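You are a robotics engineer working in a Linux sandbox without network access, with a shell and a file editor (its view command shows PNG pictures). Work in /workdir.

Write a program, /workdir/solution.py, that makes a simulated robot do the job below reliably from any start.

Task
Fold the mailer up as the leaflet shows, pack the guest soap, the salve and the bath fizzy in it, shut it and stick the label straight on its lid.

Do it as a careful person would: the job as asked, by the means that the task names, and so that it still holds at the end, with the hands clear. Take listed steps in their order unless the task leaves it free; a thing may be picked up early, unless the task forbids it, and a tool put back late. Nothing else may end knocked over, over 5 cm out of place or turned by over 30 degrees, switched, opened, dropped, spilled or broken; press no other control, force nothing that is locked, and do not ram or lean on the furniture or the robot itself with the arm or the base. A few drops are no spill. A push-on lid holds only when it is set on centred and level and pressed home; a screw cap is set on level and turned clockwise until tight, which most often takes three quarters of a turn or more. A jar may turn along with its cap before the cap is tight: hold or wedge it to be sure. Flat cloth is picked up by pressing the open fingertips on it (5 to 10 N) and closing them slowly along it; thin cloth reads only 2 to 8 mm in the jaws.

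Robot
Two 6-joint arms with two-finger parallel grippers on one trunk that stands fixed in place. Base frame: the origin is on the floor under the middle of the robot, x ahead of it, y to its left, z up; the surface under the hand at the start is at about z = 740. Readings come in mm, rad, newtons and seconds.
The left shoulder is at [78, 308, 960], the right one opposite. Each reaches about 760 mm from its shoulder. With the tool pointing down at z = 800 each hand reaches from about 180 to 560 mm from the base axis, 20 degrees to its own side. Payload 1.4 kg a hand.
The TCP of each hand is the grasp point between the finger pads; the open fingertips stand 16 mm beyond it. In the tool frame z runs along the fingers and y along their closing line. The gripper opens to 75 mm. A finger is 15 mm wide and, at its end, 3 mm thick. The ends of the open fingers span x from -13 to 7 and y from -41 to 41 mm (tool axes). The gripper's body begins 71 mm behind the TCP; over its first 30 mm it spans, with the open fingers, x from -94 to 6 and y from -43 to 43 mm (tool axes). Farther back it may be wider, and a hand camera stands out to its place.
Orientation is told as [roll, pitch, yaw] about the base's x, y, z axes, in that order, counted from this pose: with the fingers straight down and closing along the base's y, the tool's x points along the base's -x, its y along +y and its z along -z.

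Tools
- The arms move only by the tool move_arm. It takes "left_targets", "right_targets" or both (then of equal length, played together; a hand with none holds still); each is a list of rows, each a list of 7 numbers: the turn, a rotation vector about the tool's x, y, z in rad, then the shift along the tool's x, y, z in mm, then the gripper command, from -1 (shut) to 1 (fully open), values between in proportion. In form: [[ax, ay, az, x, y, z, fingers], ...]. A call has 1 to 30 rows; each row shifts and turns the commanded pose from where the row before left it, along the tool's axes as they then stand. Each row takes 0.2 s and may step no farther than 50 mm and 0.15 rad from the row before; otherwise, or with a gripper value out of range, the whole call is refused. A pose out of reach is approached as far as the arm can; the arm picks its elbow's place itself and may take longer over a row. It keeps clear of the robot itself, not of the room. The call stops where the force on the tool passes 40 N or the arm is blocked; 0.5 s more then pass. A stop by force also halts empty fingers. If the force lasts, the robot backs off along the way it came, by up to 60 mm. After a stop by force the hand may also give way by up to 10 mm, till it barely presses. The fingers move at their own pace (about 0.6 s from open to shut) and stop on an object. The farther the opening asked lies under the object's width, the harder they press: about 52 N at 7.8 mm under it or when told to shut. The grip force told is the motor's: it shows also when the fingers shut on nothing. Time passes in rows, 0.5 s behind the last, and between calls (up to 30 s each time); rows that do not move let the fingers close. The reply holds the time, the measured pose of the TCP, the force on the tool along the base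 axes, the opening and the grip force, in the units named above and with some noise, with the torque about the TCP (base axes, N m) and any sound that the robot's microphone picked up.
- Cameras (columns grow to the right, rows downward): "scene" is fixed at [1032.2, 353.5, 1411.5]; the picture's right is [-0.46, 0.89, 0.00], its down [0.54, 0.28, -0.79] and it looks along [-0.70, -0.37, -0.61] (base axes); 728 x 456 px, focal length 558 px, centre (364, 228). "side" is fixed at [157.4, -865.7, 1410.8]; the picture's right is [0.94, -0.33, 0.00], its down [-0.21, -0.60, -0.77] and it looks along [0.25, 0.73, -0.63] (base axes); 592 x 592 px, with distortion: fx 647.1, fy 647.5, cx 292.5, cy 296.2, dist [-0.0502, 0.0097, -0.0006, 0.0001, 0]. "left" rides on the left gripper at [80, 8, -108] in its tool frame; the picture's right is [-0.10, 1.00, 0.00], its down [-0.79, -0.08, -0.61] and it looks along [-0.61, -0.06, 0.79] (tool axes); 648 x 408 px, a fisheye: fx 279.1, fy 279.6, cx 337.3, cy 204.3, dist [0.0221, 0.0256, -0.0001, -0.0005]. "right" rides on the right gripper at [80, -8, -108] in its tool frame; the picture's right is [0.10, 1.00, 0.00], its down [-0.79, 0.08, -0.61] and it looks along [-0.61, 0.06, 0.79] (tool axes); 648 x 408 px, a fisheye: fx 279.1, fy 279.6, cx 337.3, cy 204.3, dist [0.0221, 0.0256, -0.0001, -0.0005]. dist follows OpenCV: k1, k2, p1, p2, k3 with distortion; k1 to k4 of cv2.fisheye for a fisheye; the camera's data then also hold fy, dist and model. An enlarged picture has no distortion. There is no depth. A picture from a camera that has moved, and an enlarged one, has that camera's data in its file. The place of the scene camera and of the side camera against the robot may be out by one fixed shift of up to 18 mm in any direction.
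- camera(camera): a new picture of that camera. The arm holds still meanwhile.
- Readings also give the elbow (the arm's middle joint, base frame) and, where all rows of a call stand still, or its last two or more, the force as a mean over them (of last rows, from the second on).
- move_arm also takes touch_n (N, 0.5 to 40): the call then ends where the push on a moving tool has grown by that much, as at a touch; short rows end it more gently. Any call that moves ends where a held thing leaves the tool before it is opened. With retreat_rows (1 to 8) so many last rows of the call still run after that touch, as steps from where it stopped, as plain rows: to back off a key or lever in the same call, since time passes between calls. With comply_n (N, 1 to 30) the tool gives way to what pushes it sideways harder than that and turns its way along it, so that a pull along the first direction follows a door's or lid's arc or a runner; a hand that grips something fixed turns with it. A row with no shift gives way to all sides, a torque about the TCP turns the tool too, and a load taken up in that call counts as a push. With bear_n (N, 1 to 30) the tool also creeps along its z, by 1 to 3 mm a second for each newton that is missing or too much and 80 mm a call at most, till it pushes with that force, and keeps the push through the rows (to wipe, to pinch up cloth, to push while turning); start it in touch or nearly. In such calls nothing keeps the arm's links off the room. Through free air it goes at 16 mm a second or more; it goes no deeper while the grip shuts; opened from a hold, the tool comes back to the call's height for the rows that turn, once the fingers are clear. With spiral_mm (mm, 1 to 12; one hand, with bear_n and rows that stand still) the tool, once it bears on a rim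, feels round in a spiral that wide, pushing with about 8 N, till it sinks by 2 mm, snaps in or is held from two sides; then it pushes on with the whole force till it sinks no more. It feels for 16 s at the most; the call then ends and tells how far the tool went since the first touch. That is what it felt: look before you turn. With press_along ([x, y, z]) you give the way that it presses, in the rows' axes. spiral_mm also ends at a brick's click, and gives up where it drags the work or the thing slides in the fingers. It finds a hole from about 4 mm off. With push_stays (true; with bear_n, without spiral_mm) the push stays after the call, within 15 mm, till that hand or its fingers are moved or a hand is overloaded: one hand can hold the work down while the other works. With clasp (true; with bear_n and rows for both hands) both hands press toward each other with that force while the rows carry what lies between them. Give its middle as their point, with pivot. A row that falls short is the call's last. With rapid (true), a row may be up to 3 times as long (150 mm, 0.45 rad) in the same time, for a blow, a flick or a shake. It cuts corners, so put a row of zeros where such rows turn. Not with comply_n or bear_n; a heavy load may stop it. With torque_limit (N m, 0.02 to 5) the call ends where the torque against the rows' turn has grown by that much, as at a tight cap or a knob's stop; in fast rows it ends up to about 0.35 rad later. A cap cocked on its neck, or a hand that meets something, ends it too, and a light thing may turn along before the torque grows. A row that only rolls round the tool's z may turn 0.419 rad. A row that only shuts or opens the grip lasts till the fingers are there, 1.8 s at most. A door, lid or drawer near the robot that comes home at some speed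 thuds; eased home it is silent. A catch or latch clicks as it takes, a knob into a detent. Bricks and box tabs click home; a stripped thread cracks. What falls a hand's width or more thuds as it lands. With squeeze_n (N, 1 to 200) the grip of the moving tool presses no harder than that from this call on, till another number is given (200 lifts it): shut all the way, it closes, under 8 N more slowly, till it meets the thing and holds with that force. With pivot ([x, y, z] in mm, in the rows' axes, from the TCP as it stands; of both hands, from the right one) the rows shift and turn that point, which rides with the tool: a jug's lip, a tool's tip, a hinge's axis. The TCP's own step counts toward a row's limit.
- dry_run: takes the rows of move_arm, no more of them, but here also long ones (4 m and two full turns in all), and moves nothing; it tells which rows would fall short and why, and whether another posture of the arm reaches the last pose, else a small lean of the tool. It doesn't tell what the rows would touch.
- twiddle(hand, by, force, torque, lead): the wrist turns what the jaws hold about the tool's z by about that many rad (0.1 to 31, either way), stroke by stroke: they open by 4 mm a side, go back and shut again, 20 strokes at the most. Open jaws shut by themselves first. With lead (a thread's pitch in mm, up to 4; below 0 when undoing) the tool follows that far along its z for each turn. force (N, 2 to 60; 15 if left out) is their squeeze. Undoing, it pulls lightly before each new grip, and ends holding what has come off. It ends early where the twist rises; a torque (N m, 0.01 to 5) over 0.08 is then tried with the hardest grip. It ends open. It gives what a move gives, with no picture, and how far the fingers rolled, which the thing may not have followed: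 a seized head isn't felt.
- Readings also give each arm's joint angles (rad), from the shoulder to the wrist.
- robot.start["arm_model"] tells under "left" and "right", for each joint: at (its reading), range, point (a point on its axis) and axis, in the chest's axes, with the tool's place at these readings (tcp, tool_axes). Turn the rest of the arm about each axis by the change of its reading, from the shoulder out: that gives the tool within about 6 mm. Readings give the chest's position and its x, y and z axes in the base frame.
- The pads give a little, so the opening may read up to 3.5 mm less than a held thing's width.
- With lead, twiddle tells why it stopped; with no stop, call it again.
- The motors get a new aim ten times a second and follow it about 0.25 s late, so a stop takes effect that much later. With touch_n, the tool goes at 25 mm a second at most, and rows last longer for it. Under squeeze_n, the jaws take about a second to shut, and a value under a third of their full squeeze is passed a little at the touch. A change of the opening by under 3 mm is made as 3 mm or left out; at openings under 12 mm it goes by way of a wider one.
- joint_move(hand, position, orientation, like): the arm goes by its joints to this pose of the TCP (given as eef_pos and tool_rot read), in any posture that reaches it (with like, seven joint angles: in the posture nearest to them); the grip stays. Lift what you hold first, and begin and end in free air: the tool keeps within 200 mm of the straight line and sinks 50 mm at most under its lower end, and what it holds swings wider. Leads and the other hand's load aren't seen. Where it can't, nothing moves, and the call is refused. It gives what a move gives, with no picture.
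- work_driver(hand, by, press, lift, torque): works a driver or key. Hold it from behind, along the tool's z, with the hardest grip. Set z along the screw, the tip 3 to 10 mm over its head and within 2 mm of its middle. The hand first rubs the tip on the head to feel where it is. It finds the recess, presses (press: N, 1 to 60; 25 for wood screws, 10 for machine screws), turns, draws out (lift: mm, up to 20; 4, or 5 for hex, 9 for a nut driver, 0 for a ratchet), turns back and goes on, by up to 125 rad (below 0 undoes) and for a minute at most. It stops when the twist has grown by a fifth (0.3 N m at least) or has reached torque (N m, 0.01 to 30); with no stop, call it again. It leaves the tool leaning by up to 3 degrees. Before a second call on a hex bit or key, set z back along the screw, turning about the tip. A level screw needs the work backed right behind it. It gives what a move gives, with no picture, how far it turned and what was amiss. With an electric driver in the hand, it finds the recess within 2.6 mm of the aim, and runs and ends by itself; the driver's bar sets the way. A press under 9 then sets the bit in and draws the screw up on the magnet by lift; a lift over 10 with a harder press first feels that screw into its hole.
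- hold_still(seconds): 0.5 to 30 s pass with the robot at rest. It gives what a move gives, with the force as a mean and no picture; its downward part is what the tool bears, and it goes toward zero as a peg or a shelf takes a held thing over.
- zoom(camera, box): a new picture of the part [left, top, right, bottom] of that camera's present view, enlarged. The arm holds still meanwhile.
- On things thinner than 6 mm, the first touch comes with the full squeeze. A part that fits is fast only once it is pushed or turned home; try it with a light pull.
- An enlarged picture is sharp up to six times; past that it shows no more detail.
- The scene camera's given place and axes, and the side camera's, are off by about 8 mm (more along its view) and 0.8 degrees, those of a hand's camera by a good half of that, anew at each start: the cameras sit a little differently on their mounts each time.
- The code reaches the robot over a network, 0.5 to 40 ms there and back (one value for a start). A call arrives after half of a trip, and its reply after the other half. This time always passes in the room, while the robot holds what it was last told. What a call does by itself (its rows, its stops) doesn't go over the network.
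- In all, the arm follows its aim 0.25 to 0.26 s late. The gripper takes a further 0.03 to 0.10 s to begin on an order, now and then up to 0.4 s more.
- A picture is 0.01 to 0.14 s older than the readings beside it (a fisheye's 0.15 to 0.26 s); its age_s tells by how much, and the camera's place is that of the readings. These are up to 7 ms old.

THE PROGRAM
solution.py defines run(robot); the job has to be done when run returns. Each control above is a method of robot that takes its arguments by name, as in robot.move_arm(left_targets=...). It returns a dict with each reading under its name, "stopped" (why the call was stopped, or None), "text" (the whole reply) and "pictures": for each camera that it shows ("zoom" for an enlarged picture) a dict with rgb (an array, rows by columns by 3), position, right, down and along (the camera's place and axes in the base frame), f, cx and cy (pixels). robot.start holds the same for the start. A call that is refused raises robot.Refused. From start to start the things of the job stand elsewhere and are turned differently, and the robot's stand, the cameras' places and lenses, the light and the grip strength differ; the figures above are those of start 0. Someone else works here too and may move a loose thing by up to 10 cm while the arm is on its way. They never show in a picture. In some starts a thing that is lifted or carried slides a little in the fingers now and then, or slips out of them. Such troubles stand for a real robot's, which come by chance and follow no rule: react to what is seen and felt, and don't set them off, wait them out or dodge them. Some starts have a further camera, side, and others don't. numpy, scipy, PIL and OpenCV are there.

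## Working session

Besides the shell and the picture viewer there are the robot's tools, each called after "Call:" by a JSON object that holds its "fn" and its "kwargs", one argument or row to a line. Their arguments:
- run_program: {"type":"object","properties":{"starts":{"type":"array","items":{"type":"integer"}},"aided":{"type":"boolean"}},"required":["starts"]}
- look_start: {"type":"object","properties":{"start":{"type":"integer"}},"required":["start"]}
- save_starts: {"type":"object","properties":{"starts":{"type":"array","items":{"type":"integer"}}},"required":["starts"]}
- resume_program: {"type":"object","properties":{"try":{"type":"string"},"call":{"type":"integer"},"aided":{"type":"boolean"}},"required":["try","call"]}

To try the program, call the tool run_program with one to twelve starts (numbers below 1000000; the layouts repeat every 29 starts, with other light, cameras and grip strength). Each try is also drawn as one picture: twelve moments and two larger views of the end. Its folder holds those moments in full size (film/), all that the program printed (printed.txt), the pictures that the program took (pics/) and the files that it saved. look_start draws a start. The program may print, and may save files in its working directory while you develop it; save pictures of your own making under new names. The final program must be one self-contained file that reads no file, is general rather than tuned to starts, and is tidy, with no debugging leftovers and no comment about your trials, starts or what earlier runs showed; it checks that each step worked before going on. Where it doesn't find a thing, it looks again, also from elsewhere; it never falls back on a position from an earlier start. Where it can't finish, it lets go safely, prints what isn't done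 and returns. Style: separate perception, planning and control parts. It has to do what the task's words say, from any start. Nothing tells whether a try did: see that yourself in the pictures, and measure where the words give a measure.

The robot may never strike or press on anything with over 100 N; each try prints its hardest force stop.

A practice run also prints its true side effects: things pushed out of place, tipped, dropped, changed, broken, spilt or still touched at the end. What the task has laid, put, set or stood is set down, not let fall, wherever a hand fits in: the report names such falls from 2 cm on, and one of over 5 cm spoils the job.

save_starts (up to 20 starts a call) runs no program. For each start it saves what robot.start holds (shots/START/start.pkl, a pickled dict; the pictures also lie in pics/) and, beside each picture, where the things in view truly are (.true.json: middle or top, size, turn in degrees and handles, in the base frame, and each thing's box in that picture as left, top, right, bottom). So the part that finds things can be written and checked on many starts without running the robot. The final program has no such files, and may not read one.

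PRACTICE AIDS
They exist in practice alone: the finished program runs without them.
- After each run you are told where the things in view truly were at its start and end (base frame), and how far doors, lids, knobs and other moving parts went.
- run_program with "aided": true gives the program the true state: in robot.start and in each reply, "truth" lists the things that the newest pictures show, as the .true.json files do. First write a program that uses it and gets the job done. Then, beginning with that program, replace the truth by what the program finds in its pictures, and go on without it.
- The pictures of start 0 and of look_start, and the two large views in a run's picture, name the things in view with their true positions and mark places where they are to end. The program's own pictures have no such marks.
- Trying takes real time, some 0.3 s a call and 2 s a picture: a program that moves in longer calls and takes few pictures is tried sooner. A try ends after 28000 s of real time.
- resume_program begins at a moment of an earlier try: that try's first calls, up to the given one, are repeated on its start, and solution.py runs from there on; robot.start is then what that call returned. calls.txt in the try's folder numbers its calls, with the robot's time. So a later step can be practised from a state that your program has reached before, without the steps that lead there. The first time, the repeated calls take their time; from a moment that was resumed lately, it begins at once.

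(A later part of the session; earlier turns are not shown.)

```bash
cd /workdir
cat > tmp/e.py <<'E'
from rep import *
cut('src/20_arm.py','class ArmModel','    def camera_on','''class ArmModel:
    """Joint offsets, sag and play of one arm, and how its base and its camera really sit."""

    SPREAD = np.r_[0.5, 1, 1, 4, 3, 3,                  # joint offsets, degrees
                   0.01, 0.1, 0.15, 0.5, 0.3, 0.01,     # sag, degrees per N m
                   0.01, 0.01, 0.01, 0.25, 0.25, 0.01,  # play, degrees
                   15, 10, 5, 0.4, 0.6, 0.4,            # shift of the hand (mm) and tilt of the base (degrees)
                   3, 4, 6, 0.5, 0.5, 0.5]              # camera, mm and degrees
    LONGEST_SHIFT = 0.15                                # rad; the shift fades where it would take more of a joint

    def __init__(self, hand, mount):
        self.hand = hand
        self.mount = mount
        self.errors = np.zeros(len(self.SPREAD))
        self.trims = []

    def tip_at(self, angles, torques):
        offset, sag, play, base, _ = self.errors.reshape(5, 6)
        tip, points, directions = arm_chain(angles)
        jacobian = np.c_[np.cross(directions, tip[:3, 3] - points), directions].T
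        shift = np.linalg.solve(jacobian + 1e-6 * np.eye(6), np.r_[base[:3], 0, 0, 0])
        shift /= max(1, np.abs(shift).max() / self.LONGEST_SHIFT)
        tip = arm_chain(angles + shift + np.radians(offset + sag * torques + play * np.tanh(torques / 0.1)))[0]
        tilt = rotation(np.radians(base[3:]))
        return as_right(self.hand, pose(SHOULDER - tilt @ SHOULDER, tilt) @ tip)

''')
rep('src/20_arm.py','''        box, rows = on_table(*x[:3]), []
        for (hand, _, seen), angles, torque in zip(sightings, postures, torques):
            gap = inverse(box @ seen) @ models[hand].camera_on(models[hand].tip_at(angles, torque))
''','''        box, rows, drift = on_table(*x[:3]), [], np.zeros(2)
        for (hand, read, seen), angles, torque in zip(sightings, postures, torques):
            tip = models[hand].tip_at(angles, torque)
            drift += (tip - read)[:2, 3] / len(sightings)
            gap = inverse(box @ seen) @ models[hand].camera_on(tip)
''','np.r_[np.ravel(rows) / 0.4, x[3:]]','np.r_[np.ravel(rows) / 0.4, x[3:], drift / 3]')
E
cp lib.py tmp/lib_old.py; ./py tmp/e.py
cat > tmp/recal.py <<'E'
from vw import *
import lib_old,os,copy
for d in sys.argv[1:]:
    j=ck(f'runs/{d}/ck_explore.pkl'); V=[v for v in load('runs/'+d,'survey') if v.cam in HANDS][2:]
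    for v in V: v.rgb=(v.rgb*v.gain).astype(np.float32)
    old={h:lib_old.ArmModel(h,m.mount) for h,m in j.rig.models.items()}; M={h:ArmModel(h,m.mount) for h,m in old.items()}
    for h in HANDS: old[h].errors=j.rig.models[h].errors
    sg=[(v.cam,v.tips[v.cam][0],locate_camera(v,v.box)) for v in V]; sg=[x for x in sg if x[2] is not None]
    t=time.time(); box,err=calibrate(M,sg,{h:fingertip_ray([v for v in V if v.cam==h],M[h].mount) for h in HANDS},V[0].box); G=box@inverse(j.box)
    print(d,len(sg),j.error,err,place_of(box)-tr(V,'mailer'),time.time()-t)
    os.makedirs(f'runs/00R{d[3:]}',exist_ok=True)
    with open(f'runs/{d}/views.pkl','rb') as f,open(f'runs/00R{d[3:]}/views.pkl','wb') as g:
        while True:
            try: x=pickle.load(f)
            except EOFError: break
            if x['gauge'] is None: continue
            x['tips']={h:(M[h].true_pose(old[h].read_pose(t)),gap) for h,(t,gap) in x['tips'].items()}; c=x['cam']
            x['pose']=M[c].camera_on(x['tips'][c][0]) if c in HANDS else G@x['pose']; x['box']=G@x['box']; x['gauge']=G@x['gauge']; pickle.dump(x,g)
E
./py tmp/recal.py 079_start7 079_start3 079_start0; ./py tmp/o3.py 00R_start7
```

```text
079_start7 18 0.7785353577763638 0.3939065232146623 [-0.  -4.3  0.4] 4.163965463638306
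079_start3 18 0.35549767608363075 0.3429433422781229 [ 0.1 -3.9  0.4] 3.4150359630584717
079_start0 17 0.3947803609739283 0.36908381871692436 [-1.9 -3.9  0.2] 5.157075643539429
start7 l 104 q 36,43,77,53,94,59 err -0.4,1.0,0.9 rot 0.4,0.1,0.4 n163 F
start7 l 114 q 41,68,56,33,96,-87 err 2.8,5.4,5.1 rot 0.2,-0.8,0.8 n84 F
start7 l 124 q 41,62,51,43,96,-87 err -2.0,1.8,-1.1 rot 0.0,0.2,0.3 n133 F
start7 l 151 q 54,56,74,46,95,-43 err -1.0,-1.3,1.4 rot 0.2,-0.6,0.3 n101 F
start7 l 182 q 55,14,133,2,99,-50 err 2.5,-0.3,0.1 rot -0.0,0.5,-0.0 n94 F
start7 l 189 q 40,8,144,-9,71,-60 err 1.1,-1.7,1.1 rot -0.1,0.3,-0.1 n94 F
start7 l 229 q 27,9,130,21,66,-14 err 0.4,-1.8,2.1 rot 0.1,0.7,-0.0 n126 F
start7 l 238 q 7,44,83,42,54,16 err -0.9,-0.2,-0.8 rot 0.1,0.2,0.0 n101 F
start7 l 247 q 43,26,113,19,108,38 err 1.9,-0.3,0.5 rot -0.1,0.3,-0.2 n177 F
start7 l 257 q 40,37,111,10,107,36 err 1.6,-2.8,-0.5 rot 0.4,-0.0,0.5 n127 F
start7 l 270 q 40,37,111,10,107,36 err 2.0,-1.0,0.4 rot 1.3,-0.3,1.1 n84 F
start7 l 285 q 7,33,103,39,63,10 err 2.1,1.7,-5.4 rot -1.2,1.1,0.2 n112 F
start7 l 298 q 16,9,129,16,78,20 err 3.5,1.6,-6.9 rot -1.9,1.0,0.0 n107 F
start7 l 331 q -1,4,101,75,91,-1 err -1.1,3.5,-0.2 rot 0.1,-0.4,-0.2 n103 F
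start7 l 351 q 51,39,86,34,115,46 err 1.7,1.7,-1.0 rot 0.3,-0.3,0.3 n136 F
start7 l 368 q 41,31,95,34,82,-48 err 0.4,0.8,-0.9 rot 0.5,-0.1,0.4 n83 F
start7 l 430 q 30,40,66,64,71,-59 err -2.3,7.4,1.2 rot -0.4,-0.6,0.6 n81 F
start7 l 95 q 17,63,27,60,90,-0 err 1.4,0.9,1.1 rot 0.1,0.0,0.3 n97 F
start7 r 104 q 20,40,86,62,86,56 err 0.8,-0.8,-0.2 rot -0.1,-0.3,0.1 n138 F
start7 r 114 q 8,66,41,71,80,15 err 0.2,2.2,-2.2 rot 0.6,0.2,0.8 n83 F
start7 r 151 q 2,66,52,58,66,10 err 1.5,2.1,-1.1 rot 0.3,-0.1,0.4 n131 F
start7 r 201 q 9,3,136,30,61,-32 err 3.4,-2.1,1.7 rot 0.7,1.0,0.5 n153 F
start7 r 210 q -3,64,52,76,53,-3 err 3.9,3.4,-2.0 rot 0.3,0.6,0.9 n131 F
start7 r 218 q -4,13,121,14,50,-5 err 4.3,3.3,-2.1 rot 0.5,0.0,0.2 n119 F
start7 r 257 q -6,35,100,48,62,-6 err 1.4,1.8,-1.3 rot 0.5,0.8,-0.2 n154 F
start7 r 270 q -1,8,130,20,71,4 err 4.5,0.3,-6.0 rot 1.3,0.1,0.8 n144 F
start7 r 285 q 26,25,123,10,97,24 err 2.4,3.2,0.6 rot -2.5,0.6,-0.4 n111 F
start7 r 331 q 30,27,100,45,95,-31 err -0.5,0.9,-2.0 rot 0.3,0.1,1.1 n126 F
start7 r 351 q -2,5,100,75,91,-2 err -3.7,-0.8,-0.3 rot 0.4,-0.3,0.0 n164 F
start7 r 397 q 30,10,124,28,101,28 err 0.5,2.4,-0.9 rot 0.1,0.1,0.1 n188 F
start7 r 430 q 9,-1,121,21,57,18 err -1.2,1.6,-0.1 rot -0.0,-0.9,0.5 n97 F
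start7 r 446 q 33,44,58,67,72,-56 err -1.9,-0.4,0.9 rot 0.0,-0.4,-0.2 n106 F
```

```bash
cd /workdir && cat > tmp/e.py <<'E'
from rep import *
rep('src/10_mailer.py','''by these crease angles and the bottom's pitch (degrees)."""
    frames = {"bottom": turn_about((0, 56.5, 0), RIGHTWARD, -angles.get("pitch", 0.0))}''','''by these angles of the creases and of the bottom (degrees)."""
    pitch, roll = angles.get("pitch", 0.0), angles.get("roll", 0.0)
    frames = {"bottom": turn_about((0, 56.5 * np.tanh(2 * pitch), 0), RIGHTWARD, -pitch)
              @ turn_about((98 * np.tanh(2 * roll), 0, 0), FORWARD, -roll)}''')
rep('src/20_arm.py','self.trims = []','self.trim = np.zeros(6), np.zeros(3)','''    def true_pose(self, read):''','''    def trim_at(self, angles):
        there, shift = self.trim
        return shift * np.exp(-np.sum(((angles - there) * JOINT_LEVER / 250) ** 2))

    def correct(self, read, shift):
        """The hand was seen this far from where it was thought to be; that holds for like postures, too."""
        angles = joint_angles(self.hand, read)
        self.trim = angles, self.trim_at(angles) + shift

    def true_pose(self, read):''','return read @ inverse(nominal) @ self.tip_at','return pose(self.trim_at(angles)) @ read @ inverse(nominal) @ self.tip_at')
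rep('src/34_folded.py','CREASES = ["pitch", ','CREASES = ["pitch", "roll", ')
cut('src/34_folded.py','    The unknowns are','        self.x = np.zeros','''    The unknowns, among them how far each camera is out, are counted in units of their likely size.
    """

    def __init__(self, views, box, angles, loose):
        self.cameras, self.views, self.box = list(views), list(views.values()), box
        self.expected = np.array([angles.get(name, 0.0) for name in CREASES])
        self.spread = np.r_[20, 20, 8, [20 if name in loose else 3 if name in PANELS else 0.4 for name in CREASES]]
        self.camera_spread = np.repeat([(1.5, 0.005) if name in HANDS else (0.6, 0) for name in views], 3, axis=1)
''')
rep('src/34_folded.py','''    def project(self, x, edges):
        frames = self.frames(x)
        slips = x[self.spread.size:].reshape(-1, 6) * self.camera_spread
        for view, slip, (panels, points, *_) in zip(self.views, slips, edges):
            rays = (carried(frames[panels], points) - view.pose[:3, 3] + slip[:3])''','''    def slips(self, x):
        return x[self.spread.size:].reshape(-1, 6) * self.camera_spread

    def hand_error(self, hand, tip):
        """How far a hand's fingertips lie from where they were thought to be."""
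        index = self.cameras.index(hand)
        slip = self.slips(self.x)[index]
        return slip[:3] + np.cross(slip[3:], (tip - self.views[index].pose)[:3, 3])

    def project(self, x, edges):
        frames = self.frames(x)
        for view, slip, (panels, points, *_) in zip(self.views, self.slips(x), edges):
            rays = (carried(frames[panels], points) - view.pose[:3, 3] - slip[:3])''')
rep('tmp/o2.py',"'was',fmt(place_of(inverse(B)@v.box),0),'cov',fmt(place_of(inverse(B)@b0),0),'ERR',fmt(place_of(inverse(B)@b)),","'ERR',fmt(place_of(inverse(B)@b)),'h',fmt(f.hand_error(hand,v.tips[hand][0])@b[:3,:3],0) if hand else '','t',fmt((a['pitch'],a['roll'],A['pitch']),0),","={v.angles.get(k,0):.0f}>{a0[k]:.0f}>{a[k]:.1f}~{D[k]:.1f}({A.get(k)})","={a[k]:.0f}({A.get(k,-1):.0f})","f.support,f'{f.silhouette.share(f.body(f.x)):.2f} {t1-t:.1f}+{time.time()-t1:.1f}s'","f'{f.silhouette.share(f.body(f.x)):.2f}'")
E
./py tmp/e.py; ./py tmp/o2.py 00R_start7 > tmp/x1 & sleep 1; ./py tmp/o2.py 00R_start7 noside | cut -d' ' -f4- > tmp/x2; wait; paste tmp/x1 tmp/x2 | sed 's/-0\b\([^.]\)/0\1/g'
```

```text
Traceback (most recent call last):
  File "/workdir/tmp/o2.py", line 15, in <module>
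    t=time.time(); f=MailerFit(V,v.box,v.angles,hand,names); f.cover(); b0,a0=f.state(f.x); t1=time.time(); f.sharpen(); b,a=f.state(f.x); D=dict(zip(CREASES,f.doubt[3:]))
                     ~~~~~~~~~^^^^^^^^^^^^^^^^^^^^^^^^^^^^^
TypeError: MailerFit.__init__() takes 5 positional arguments but 6 were given
Traceback (most recent call last):
  File "/workdir/tmp/o2.py", line 15, in <module>
    t=time.time(); f=MailerFit(V,v.box,v.angles,hand,names); f.cover(); b0,a0=f.state(f.x); t1=time.time(); f.sharpen(); b,a=f.state(f.x); D=dict(zip(CREASES,f.doubt[3:]))
                     ~~~~~~~~~^^^^^^^^^^^^^^^^^^^^^^^^^^^^^
TypeError: MailerFit.__init__() takes 5 positional arguments but 6 were given
```

```bash
cd /workdir && sed -i 's/v.angles,hand,names/v.angles,names/' tmp/o2.py; ./py tmp/o2.py 00R_start7 > tmp/x1 & sleep 1; ./py tmp/o2.py 00R_start7 noside | cut -d' ' -f4- > tmp/x2; wait; paste tmp/x1 tmp/x2 | sed 's/-0\b\([^.]\)/0\1/g'
```

```text
95 place_blank - ERR -0.4,-0.1,0.0 h  t 1,0,0  0.99	ERR -0.4,-0.1,-0.0 h  t 0,0,0  0.99
104 place_blank - ERR 0.4,-0.1,-0.3 h  t 1,0,0  1.00	ERR 0.3,-0.0,-0.3 h  t 0,0,0  1.00
114 bend_flap_up r ERR 0.7,-0.1,-0.4 h -1,-1,-1 t 0,0,0  0.98	ERR 1.0,-0.1,-0.4 h 0,-1,-1 t 0,0,0  0.98
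124 bend_flap_up r ERR 0.5,0.1,-0.4 h -1,-1,-2 t 1,0,0 rf=0(0) 1.00	ERR 0.6,0.3,-0.4 h -1,-1,-1 t 0,0,0 rf=0(0) 1.00
132 bend_flap_up r ERR 0.8,-0.1,-0.4 h 0,-2,-1 t 1,0,0  0.98	ERR 1.1,-0.1,-0.4 h 0,-1,-1 t 0,0,0  0.98
142 bend_flap_up r ERR 0.6,0.2,-0.4 h -1,-2,-2 t 1,0,0 rf=11(11) 1.00	ERR 0.6,0.4,-0.4 h -1,-1,-1 t 0,0,0 rf=11(11) 1.00
151 raise_walls r ERR 0.2,0.1,-0.4 h -1,0,-1 t 0,0,0  0.99	ERR 0.1,0.1,-0.4 h -1,1,-1 t 0,0,0  0.99
165 raise_walls l ERR -3.4,-2.0,-1.3 h -3,1,-3 t 12,-4,13 pitch=12(13) back=36(37) 0.99	ERR -4.8,-2.2,-0.9 h -3,1,-4 t 12,-4,13 pitch=12(13) back=35(37) 0.99
182 set_walls l ERR -0.3,0.3,-0.3 h 0,1,0 t 0,0,0 front=54(55) back=58(57) 0.99	ERR -0.4,0.1,-0.2 h 0,1,0 t 0,0,0 front=55(55) back=58(57) 0.99
189 take_front_w l ERR -0.4,0.4,-0.3 h 1,1,1 t 0,0,0  0.99	ERR -0.7,0.1,-0.2 h 1,1,1 t 0,0,0  0.99
201 fold_ears r ERR -0.9,-0.7,-0.7 h -1,0,-1 t 0,0,0 front=87(89) 0.99	ERR -1.0,-0.9,-0.7 h -1,0,0 t 1,0,0 front=87(89) 0.99
210 fold_ears r ERR -0.1,-0.5,-0.4 h -3,2,-2 t 1,0,0 back=57(56) 0.99	ERR 0.0,-0.6,-0.4 h -3,2,-2 t 1,0,0 back=57(56) 1.00
218 fold_right_e r ERR -0.2,-1.0,-0.2 h -2,1,0 t 1,0,0 back=49(50) rfe=80(-1) rbe=67(79) 0.99	ERR 0.0,-0.9,-0.3 h -2,1,0 t 1,0,0 back=49(50) rfe=73(-1) rbe=71(79) 1.00
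229 fold_ears l ERR -0.9,0.6,-0.3 h 0,0,1 t 0,0,0 front=92(89) 0.99	ERR -0.8,0.9,-0.4 h 0,0,1 t 0,0,0 front=91(89) 1.00
238 fold_ears l ERR -1.7,0.2,-0.5 h -1,0,0 t 0,0,0 back=86(85) 0.99	ERR -1.7,0.3,-0.5 h -1,1,0 t 0,0,0 back=86(85) 0.99
247 fold_left_ea l ERR -0.3,-0.1,-0.0 h 0,1,0 t 0,0,0  0.99	ERR -0.4,0.1,-0.1 h 0,2,0 t 0,0,0  0.99
257 raise_side r ERR -0.3,-0.3,0.0 h -2,1,0 t 0,0,0 front=87(89) back=84(85) 0.99	ERR -0.2,-0.2,0.0 h -2,1,0 t 0,0,0 front=87(89) back=84(85) 0.99
270 roll_side r ERR -0.0,-0.5,-0.7 h -2,1,-1 t 1,-1,1  0.98	ERR 0.1,-0.6,-0.7 h -2,1,0 t 1,-1,1  0.99
285 raise_side l ERR 0.1,-0.5,-0.5 h 0,1,1 t 0,2,2 front=87(87) back=83(85) 0.98	ERR 0.2,-0.6,-0.5 h 0,1,0 t 0,2,2 front=87(87) back=83(85) 0.98
298 roll_side l ERR -0.2,-0.7,-0.4 h 1,1,0 t 0,2,2  0.97	ERR -0.1,-0.8,-0.5 h 1,0,0 t 0,2,2  0.97
315 latch_side l ERR 1.0,0.4,-0.1 h 0,-2,-1 t 0,0,0  0.98	ERR 1.0,0.4,-0.1 h 0,-2,-1 t 0,0,0  0.98
331 latch_side r ERR 0.8,0.8,-0.3 h 0,-1,-1 t 0,0,1  0.98	ERR 0.7,0.8,-0.4 h 0,-1,-1 t 0,0,1  0.98
351 set_down l ERR 1.0,0.3,-0.2 h -1,2,0 t 0,0,0  0.98	ERR 0.6,0.3,-0.2 h -1,2,0 t 0,0,0  0.98
368 set_down l ERR 0.9,0.4,-0.2 h 0,1,-1 t 0,0,0  0.96	ERR 0.4,0.4,-0.2 h -1,2,-1 t 0,0,0  0.95
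386 set_down l ERR 1.0,0.5,-0.3 h -1,1,-1 t 0,0,0  0.99	ERR 0.6,0.5,-0.3 h -1,1,-1 t 0,0,0  0.99
397 move_box r ERR 0.9,0.4,-0.2 h -1,1,0 t -1,0,0  0.98	ERR 0.7,0.5,-0.2 h -2,1,0 t -1,0,0  0.98
408 move_box - ERR 0.7,1.1,-0.9 h  t 0,0,0  0.99	ERR 0.4,1.4,-0.8 h  t 0,0,0  0.99
414 fold_flap l ERR 0.6,0.9,-0.9 h -2,0,-1 t 0,0,0  0.98	ERR 0.4,1.0,-0.8 h -2,0,-1 t 0,0,0  0.97
422 fold_flap r ERR 1.2,0.8,-1.0 h 1,0,0 t 0,0,0  0.97	ERR 0.7,1.0,-1.1 h 1,0,0 t 0,0,0  0.96
430 fold_flap r ERR 0.2,1.0,-0.3 h 0,0,1 t 0,0,0 rf=99(98) 0.98	ERR -0.2,0.9,-0.3 h 0,0,1 t 0,0,0 rf=99(98) 0.97
438 fold_flap r ERR 0.2,1.3,-0.3 h 0,-1,-1 t 0,0,0  0.98	ERR -0.0,1.6,-0.3 h 0,-1,-1 t 0,0,0  0.97
446 fold_flap l ERR 0.4,0.8,-0.2 h -1,0,1 t 0,0,0  0.97	ERR 0.0,1.0,-0.2 h -1,0,1 t 0,0,0  0.96
454 fold_flap l ERR 0.4,0.5,-0.2 h 0,0,1 t 0,0,0 lf=92(94) 0.97	ERR -0.2,0.7,-0.2 h 0,0,1 t 0,0,0 lf=92(94) 0.96
461 fold_tuck l ERR 0.1,0.3,-0.2 h 0,3,1 t 0,0,0  0.98	ERR -0.6,0.3,-0.2 h 0,3,1 t 0,0,0  0.97
481 shut_lid - ERR 0.1,-0.0,-0.2 h  t 0,0,0 lid=50(-1) 1.00	ERR -0.0,0.2,-0.1 h  t 0,0,0 lid=50(-1) 1.00
```

```bash
cd /workdir && ./lg.sh 079 7 fold_right_side fold_flaps | grep -v observe; ./lg.sh 079 3 fold_right_side | tail -12;  ./lg.sh 079 0 fold_right_ears | tail -12
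```

```text
===== fold_right_side call 256
#263 raise_side L(-98,3,8) F(4,2,1) g2.2 | lfe=88 lo=9 lbe=88 | off -1,0,0 z15 tilt9
#264 raise_side R(188,1,23) F(1,-1,3) g40.3 | ro=-5 | off -1,0,0 z15 tilt9
#265 raise_side R(180,0,50) F(2,5,0) g2.2 L(-95,3,8) F(-3,-3,2) g2.2 | ri=21 lo=1 rt=17 ro=14 | off 1,2,0 z3 tilt1
#267 raise_side R(88,-4,104) F(6,-1,-1) g2.2 | ri=4 lfe=92 lbe=91 rt=4 ro=90 rbe=90 | off 0,3,-2 z6 tilt3
#268 held L(-95,8,11) F(-3,-3,5) g2.2 R(88,-4,104) F(6,0,-2) g2.2 | off 0,3,-2 z6 tilt4
#269 raise_side R(152,-8,121) F(-1,-1,-3) g20.2 | lfe=90 ri=7 | off 0,4,2 z4 tilt1
#276 roll_side R(77,-18,38) F(0,0,5) g33.0 | rt=95 ri=37 | off -5,0,-1
#277 roll_side R(82,-17,26) F(2,-2,5) g29.1 | ri=58 | off -4,0,-1
#278 roll_side R(87,-17,26) F(-4,3,1) g23.0 | ri=72 ro=89 rt=89 | off -3,-1,-1
   !![279] stopped in row 1 (right hand): the held thing left the tool; 
#279 roll_side R(89,-17,27) F(-1,0,0) g14.0 | ri=97 rt=74 | off -4,-1,-1
#280 roll_side R(90,-18,26) F(-2,4,3) g11.2 | ri=105 rt=70 | off -4,0,-1
#282 fold_right_side R(92,-18,26) F(-2,1,1) g9.2 | ri=109 | off -3,0,-1
#283 let_go L(-98,-40,89) F(0,2,-3) g44.5 | ri=106 rt=74 lfe=74 lbe=65 lo=-2 | off -2,-1,0 z4 tilt2
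===== fold_left_side call 284
#291 raise_side R(100,-17,26) F(-2,2,3) g8.4 | front=87 | off 2,-1,0 z18 tilt10
#292 raise_side L(-192,0,22) F(-2,-2,3) g39.5 | li=-2 lt=-3 lo=-9 | off 3,-2,1 z18 tilt10
#293 raise_side L(-184,0,49) F(-1,2,-1) g2.2 R(94,-18,26) F(1,-4,3) g8.4 | li=25 lt=18 lo=7 | off -2,-2,0 z5 tilt3
#295 raise_side L(-126,-5,105) F(-5,11,-5) g2.2 | li=12 ri=102 ro=90 rt=79 lt=62 lo=27 lbe=69 | off -2,-2,3 z17 tilt9
#296 held L(-98,0,104) F(-2,1,-1) g2.0 R(96,-16,27) F(0,-4,8) g8.7 | li=4 ri=109 rt=71 lt=20 lo=78 lfe=87 | off 0,1,1 z5 tilt3
#297 raise_side L(-153,-8,123) F(1,1,-1) g20.2 | li=8 lt=23 front=83 | off 2,-1,0 z4 tilt2
#304 roll_side L(-80,-18,35) F(-4,-3,5) g31.6 | lfe=89 lt=83 li=56 lo=88 lbe=89 | off 5,1,-1
#305 roll_side L(-83,-18,25) F(-3,-3,3) g28.8 | li=73 | off 5,1,-1
#306 roll_side L(-87,-18,25) F(4,2,-1) g22.4 | li=85 lt=79 | off 5,1,0
   !![307] stopped in row 1 (left hand): the held thing left the tool; 
#307 roll_side L(-89,-18,26) F(1,0,0) g14.0 | li=98 lt=74 | off 4,1,0
   !![308] stopped in row 2 (left hand): the held thing left the tool; 
#308 roll_side L(-91,-21,25) F(0,-1,1) g10.9 | li=107 lo=90 lt=70 | off 3,-1,0
#310 seat_side L(-92,-21,24) F(-2,-2,3) g9.0 | li=110 | off 3,-1,0
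#311 seat_side L(-92,-22,22) F(2,2,13) g9.0 | off 4,-1,0
#312 seat_side L(-93,-23,20) F(-2,-2,15) g9.2 | off 4,-1,0
#313 seat_side L(-93,-24,15) F(0,-1,16) g9.2 | li=108 lt=72 | off 4,-1,0
#314 let_go L(-103,-66,95) F(-1,1,-2) g45.1 | off 3,-1,0
#321 latch_side L(-96,-9,67) F(-1,1,2) g0.0 
#322 latch_side L(-97,-13,56) F(1,0,23) g0.0 | lt=76 li=103 
   !![323] heard: click, click
#324 latch_side L(-96,-10,98) F(0,0,-4) g0.0 | lt=80 li=99 
#326 seat_side R(95,-16,26) F(0,-1,3) g9.0 | front=86 
#327 seat_side R(95,-17,24) F(-2,2,11) g9.0 
#328 seat_side R(96,-17,23) F(1,-2,15) g9.0 | ri=103 rt=78 
   !![329] heard: click, click
#329 seat_side R(96,-18,19) F(-1,1,15) g9.5 | ri=100 rt=81 front=89 back=89 
#330 let_go R(101,-67,99) F(0,2,-2) g45.4 | off 2,-4,-1
#337 latch_side R(98,-7,69) F(0,-2,2) g0.0 
#338 latch_side R(98,-13,57) F(-1,1,20) g0.0 | rt=85 ri=95 
#340 latch_side R(98,-9,101) F(1,2,-2) g0.0 
===== pack call 342
#357 set_down L(-1,6,13) F(-1,-1,4) g47.9 
#359 set_down L(-1,5,93) F(-3,-1,-3) g57.7 
#374 set_down L(-56,6,16) F(-1,-1,2) g47.0 
#376 set_down L(-55,7,97) F(-1,0,-3) g58.0 
#392 set_down L(51,6,15) F(-2,-2,5) g47.0 
#394 set_down L(54,5,97) F(4,4,-3) g58.0 
===== fold_flaps call 396
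#270 raise_side R(89,-1,103) F(7,-1,-2) g2.2 | ri=4 lfe=87 lbe=86 rt=4 ro=90 rbe=90 | off 2,9,-2 z8 tilt5
#271 held L(-95,9,9) F(-4,-3,4) g2.2 R(89,-1,103) F(7,-2,-2) g2.2 | off 2,9,-2 z8 tilt5
#272 raise_side R(151,-8,120) F(-1,3,-1) g20.2 | lfe=90 lbe=90 ri=8 ro=50 | off 0,5,2 z4 tilt1
#278   observe roll_side right 369,-43,-90 moved 0,4,1  
#279 roll_side R(78,-18,34) F(2,-4,5) g31.4 | rt=98 ri=39 ro=90 | off -6,1,0
#280 roll_side R(81,-18,23) F(1,-2,3) g28.6 | ri=56 | off -5,1,0
#281 roll_side R(86,-18,24) F(-3,5,-1) g21.0 | ri=74 rt=89 | off -4,0,0
   !![282] stopped in row 1 (right hand): the held thing left the tool; 
#282 roll_side R(91,-20,24) F(-1,1,0) g15.1 | ri=105 rt=70 | off -3,-1,0
#283 roll_side R(92,-20,24) F(2,-1,0) g10.9 | ri=107 | off -2,-1,0
FAILED fold_right_side the right inner wall doesn't roll in
#284 at L(-97,-2,5) F(0,0,-1) g2.0 R(93,-21,24) F(1,-3,0) g13.4 
===== fold_right_ears call 172
#179 take_front_wall L(-57,-72,35) F(-3,-4,3) g2.5 | front=67 | off 5,-1,0
#181 take_front_wall L(-56,-48,45) F(-4,-7,2) g2.5 | front=96 | off 7,1,0 z4 tilt3
#182 take_front_wall L(-57,-55,39) F(4,5,4) g2.5 | front=89 | off 6,1,0
#188   observe fold_ears right 356,-145,-101 moved 6,1,0 front=89 
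   !![189] right hand out of reach, approached as far as the arm can: row 6 (row 6: the arm would meet the robot's body; short by 4.0 mm and 0.0 rad)
#189 fold_ears R(137,-85,49) F(0,2,9) g0.0 
#190 held L(-63,-56,39) F(2,3,3) g2.5 R(137,-84,48) F(0,2,5) g0.0 
   !![191] stopped in row 9 (right hand): the force on the tool passed its limit at 48 N (the readings are from after the stop); 
#191 HIT L(-63,-55,40) F(0,1,0) g2.5 R(113,-69,38) F(3,-3,1) g0.0 | off -2,2,0
FAILED fold_right_ears force stop
#191 at L(-63,-55,40) F(0,1,0) g2.5 R(113,-69,38) F(3,-3,1) g0.0 | off -2,2,0
```

```bash
cd /workdir && ./lg.sh 079 0 | grep -a 'plan_\|observe\|carry\|find'; cat tmp/pl3.py; cat > tmp/a3.py <<'E'
from vw import *
j=ck('runs/079_start0/ck_fold_right_ears.pkl'); j.box=on_table(356,-145,-101); print(place_of(j.gauge))
for (t,o),s in zip(j.path('right',fold_ear('front',89,142)[0]),fold_ear('front',89,142)[0]):
    r=j.rig.models['right'].read_pose(t); B=arm_balls('right',joint_angles('right',r)); c=box_distance(B[:,:3],(0,0,821),(157,440,33))-B[:,3]
    print(s.pose[:3,3],round(j.room.margin('right',t)),round(j.room.margin('right',r)),np.degrees(joint_angles('right',r)).round(),c.argmin(),B[c.argmin()])
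E
./py tmp/a3.py
```

```text
    find_leaflet 635,-195,-90
    find_goods {'bath fizzy': '547,139,0', 'guest soap': '509,254,3', 'salve': '478,184,0'}
    find_goods {'bath fizzy': '549,140,0', 'guest soap': '510,257,6', 'salve': '480,186,0'}
    find_label {'label': '356,-516,-121'}
    find_label {'label': '359,-515,-122'}
    plan_place flat 317,-191,-70 (-56) -> 325,-110,-91 (26) 1.0s
#100   observe place_blank None 323,-131,-82 moved -54,26,-12  
#109   observe place_blank None 323,-112,-88 moved -19,3,-6  
#129   observe bend_flap_up right 323,-112,-88 moved 0,0,0 rf=21 
    plan_place walls 323,-112,-88 (-23) -> 374,-143,-98 (26) 1.5s
    plan_heave ['0,50,6', '86,40,6', '49,25,6', '24,47,6'] 1.0s
#146 carry R(104,128,98) F(-3,-2,3) g2.1 | off 0,-4,-2
#147 carry R(104,126,97) F(-4,-5,2) g2.1 | off 1,-10,-2
#154   observe raise_walls left 369,-144,-100 moved 2,-4,-2 pitch=14 back=39 
    plan_second_heave ((56, 24, 42), (116, -7, 42), (76, 0, 42))
#171   observe set_walls left 356,-139,-101 moved -3,-14,-1 front=55 back=58 
#188   observe fold_ears right 356,-145,-101 moved 6,1,0 front=89 
from vw import *
if 'l2' not in L[0]:
    for s in L: L[s]['l2']=1; L[s]['leaflet']=on_table(*{0:(640,-225,-88),2:(675,-275,-88),7:(750,-165,-96),9:(645,-120,-78),17:(580,-165,-92),18:(780,15,-84)}.get(s,(true_room(s).table_edge+480,-100,-90)))
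    pickle.dump(L,open('tmp/layouts.pkl','wb'))
names=list(STAGES)
for s in [int(a) for a in sys.argv[1:]] or L:
    r=true_room(s); B=L[s]['box']; t=time.time(); out=f'{s:2d} e{r.table_edge:3.0f} l{L[s]["leaflet"][0,3]:.0f}'
    for i,n in enumerate(names):
        B=plan_place(r,B,n,*names[i+1:i+2+(n=="ears")]); m=room_for(r,n,B); out+=' |%4.0f%5.0f%5.0f:%3.0f#%-2d'%(*place_of(B),m.min(),m.argmin())
    print(out,round(time.time()-t))
[5.3 3.9 0. ]Traceback (most recent call last):
  File "/workdir/tmp/a3.py", line 4, in <module>
    r=j.rig.models['right'].read_pose(t); B=arm_balls('right',joint_angles('right',r)); c=box_distance(B[:,:3],(0,0,821),(157,440,33))-B[:,3]
  File "/workdir/lib.py", line 313, in read_pose
    read = read @ inverse(self.true_pose(read)) @ true
                          ~~~~~~~~~~~~~~^^^^^^
  File "/workdir/lib.py", line 308, in true_pose
    return pose(self.trim_at(angles)) @ read @ inverse(nominal) @ self.tip_at(angles, gravity_torques(angles))
                ~~~~~~~~~~~~^^^^^^^^
  File "/workdir/lib.py", line 297, in trim_at
    there, shift = self.trim
                   ^^^^^^^^^
AttributeError: 'ArmModel' object has no attribute 'trim'
```

View /workdir/start0/pics/000_scene.png

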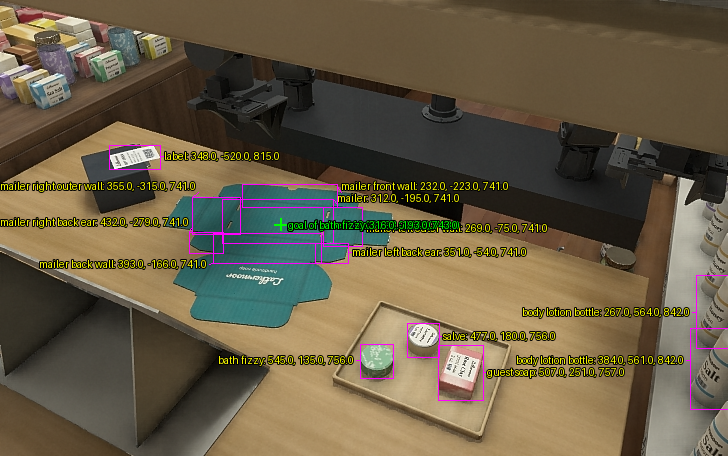

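```bash
cd /workdir && sed -i 's/r=j.rig.models\[.right.\].read_pose(t)/r=t/' tmp/a3.py && ./py tmp/a3.py; grep -n "trunk\|beam\|mast\|shoulder\|base" sim.py | head -20
```

```text
[5.3 3.9 0. ]
[151.9 -93.5  88.6] 29 29 [-13. -11. 149.  38.  60. -46.] 0 [ 148.8 -383.5  903.8   21. ]
[126.9 -78.5  28.6] -10 -10 [ -6.   5. 154.  13.  61. -38.] 0 [ 168.3 -361.8  843.8   21. ]
[132.4 -66.7  28.8] 8 8 [ -6.   6. 151.  15.  62. -43.] 0 [ 186.1 -373.3  846.5   21. ]
[133.6 -53.3  29.1] 29 29 [ -4.   8. 148.  17.  64. -48.] 0 [ 207.4 -380.3  849.5   21. ]
[129.8 -39.9  29.3] 52 52 [ -2.  10. 144.  18.  66. -51.] 0 [ 230.2 -381.5  852.7   21. ]
[121.2 -28.5  29.5] 67 67 [  2.  12. 142.  19.  68. -53.] 0 [ 252.2 -376.8  856.1   21. ]
[109.2 -21.   29.6] 72 72 [  5.  13. 139.  19.  70. -55.] 0 [ 271.  -367.   859.6   21. ]
[ 95.8 -18.2  29.7] 75 75 [ 10.  14. 138.  20.  71. -57.] 0 [ 285.2 -354.1  863.    21. ]
[ 81.8 -20.6  29.6] 77 77 [ 14.  15. 137.  21.  73. -58.] 10 [ 282.4 -233.8  859.2   14. ]
[ 69.4 -28.1  29.5] 77 77 [ 19.  15. 137.  21.  75. -59.] 10 [ 276.4 -220.9  859.1   14. ]
49:        W.append(f'<geom name="table" type="plane" size="2 2 1" pos="0 0 .74" friction="{mu[1]}" rgba=".75 .6 .38 1"/>'+boxg('beam',(-100,-440,790),(160,440,855),'group="4" rgba=".2 .2 .22 1"'))
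71:        if not hasattr(s,'gl'): s.gl=[[i for i in range(s.m.ngeom) if s.m.geom_contype[i]==c and 'fin0' not in s.m.geom(i).name] for c in(2,4)]; s.beam=s.m.geom('beam').id
73:        for A,B in((s.gl[0],s.gl[1]),([g for g in s.gl[0]+s.gl[1] if 'upper' not in s.m.geom(g).name],[s.beam])):
```

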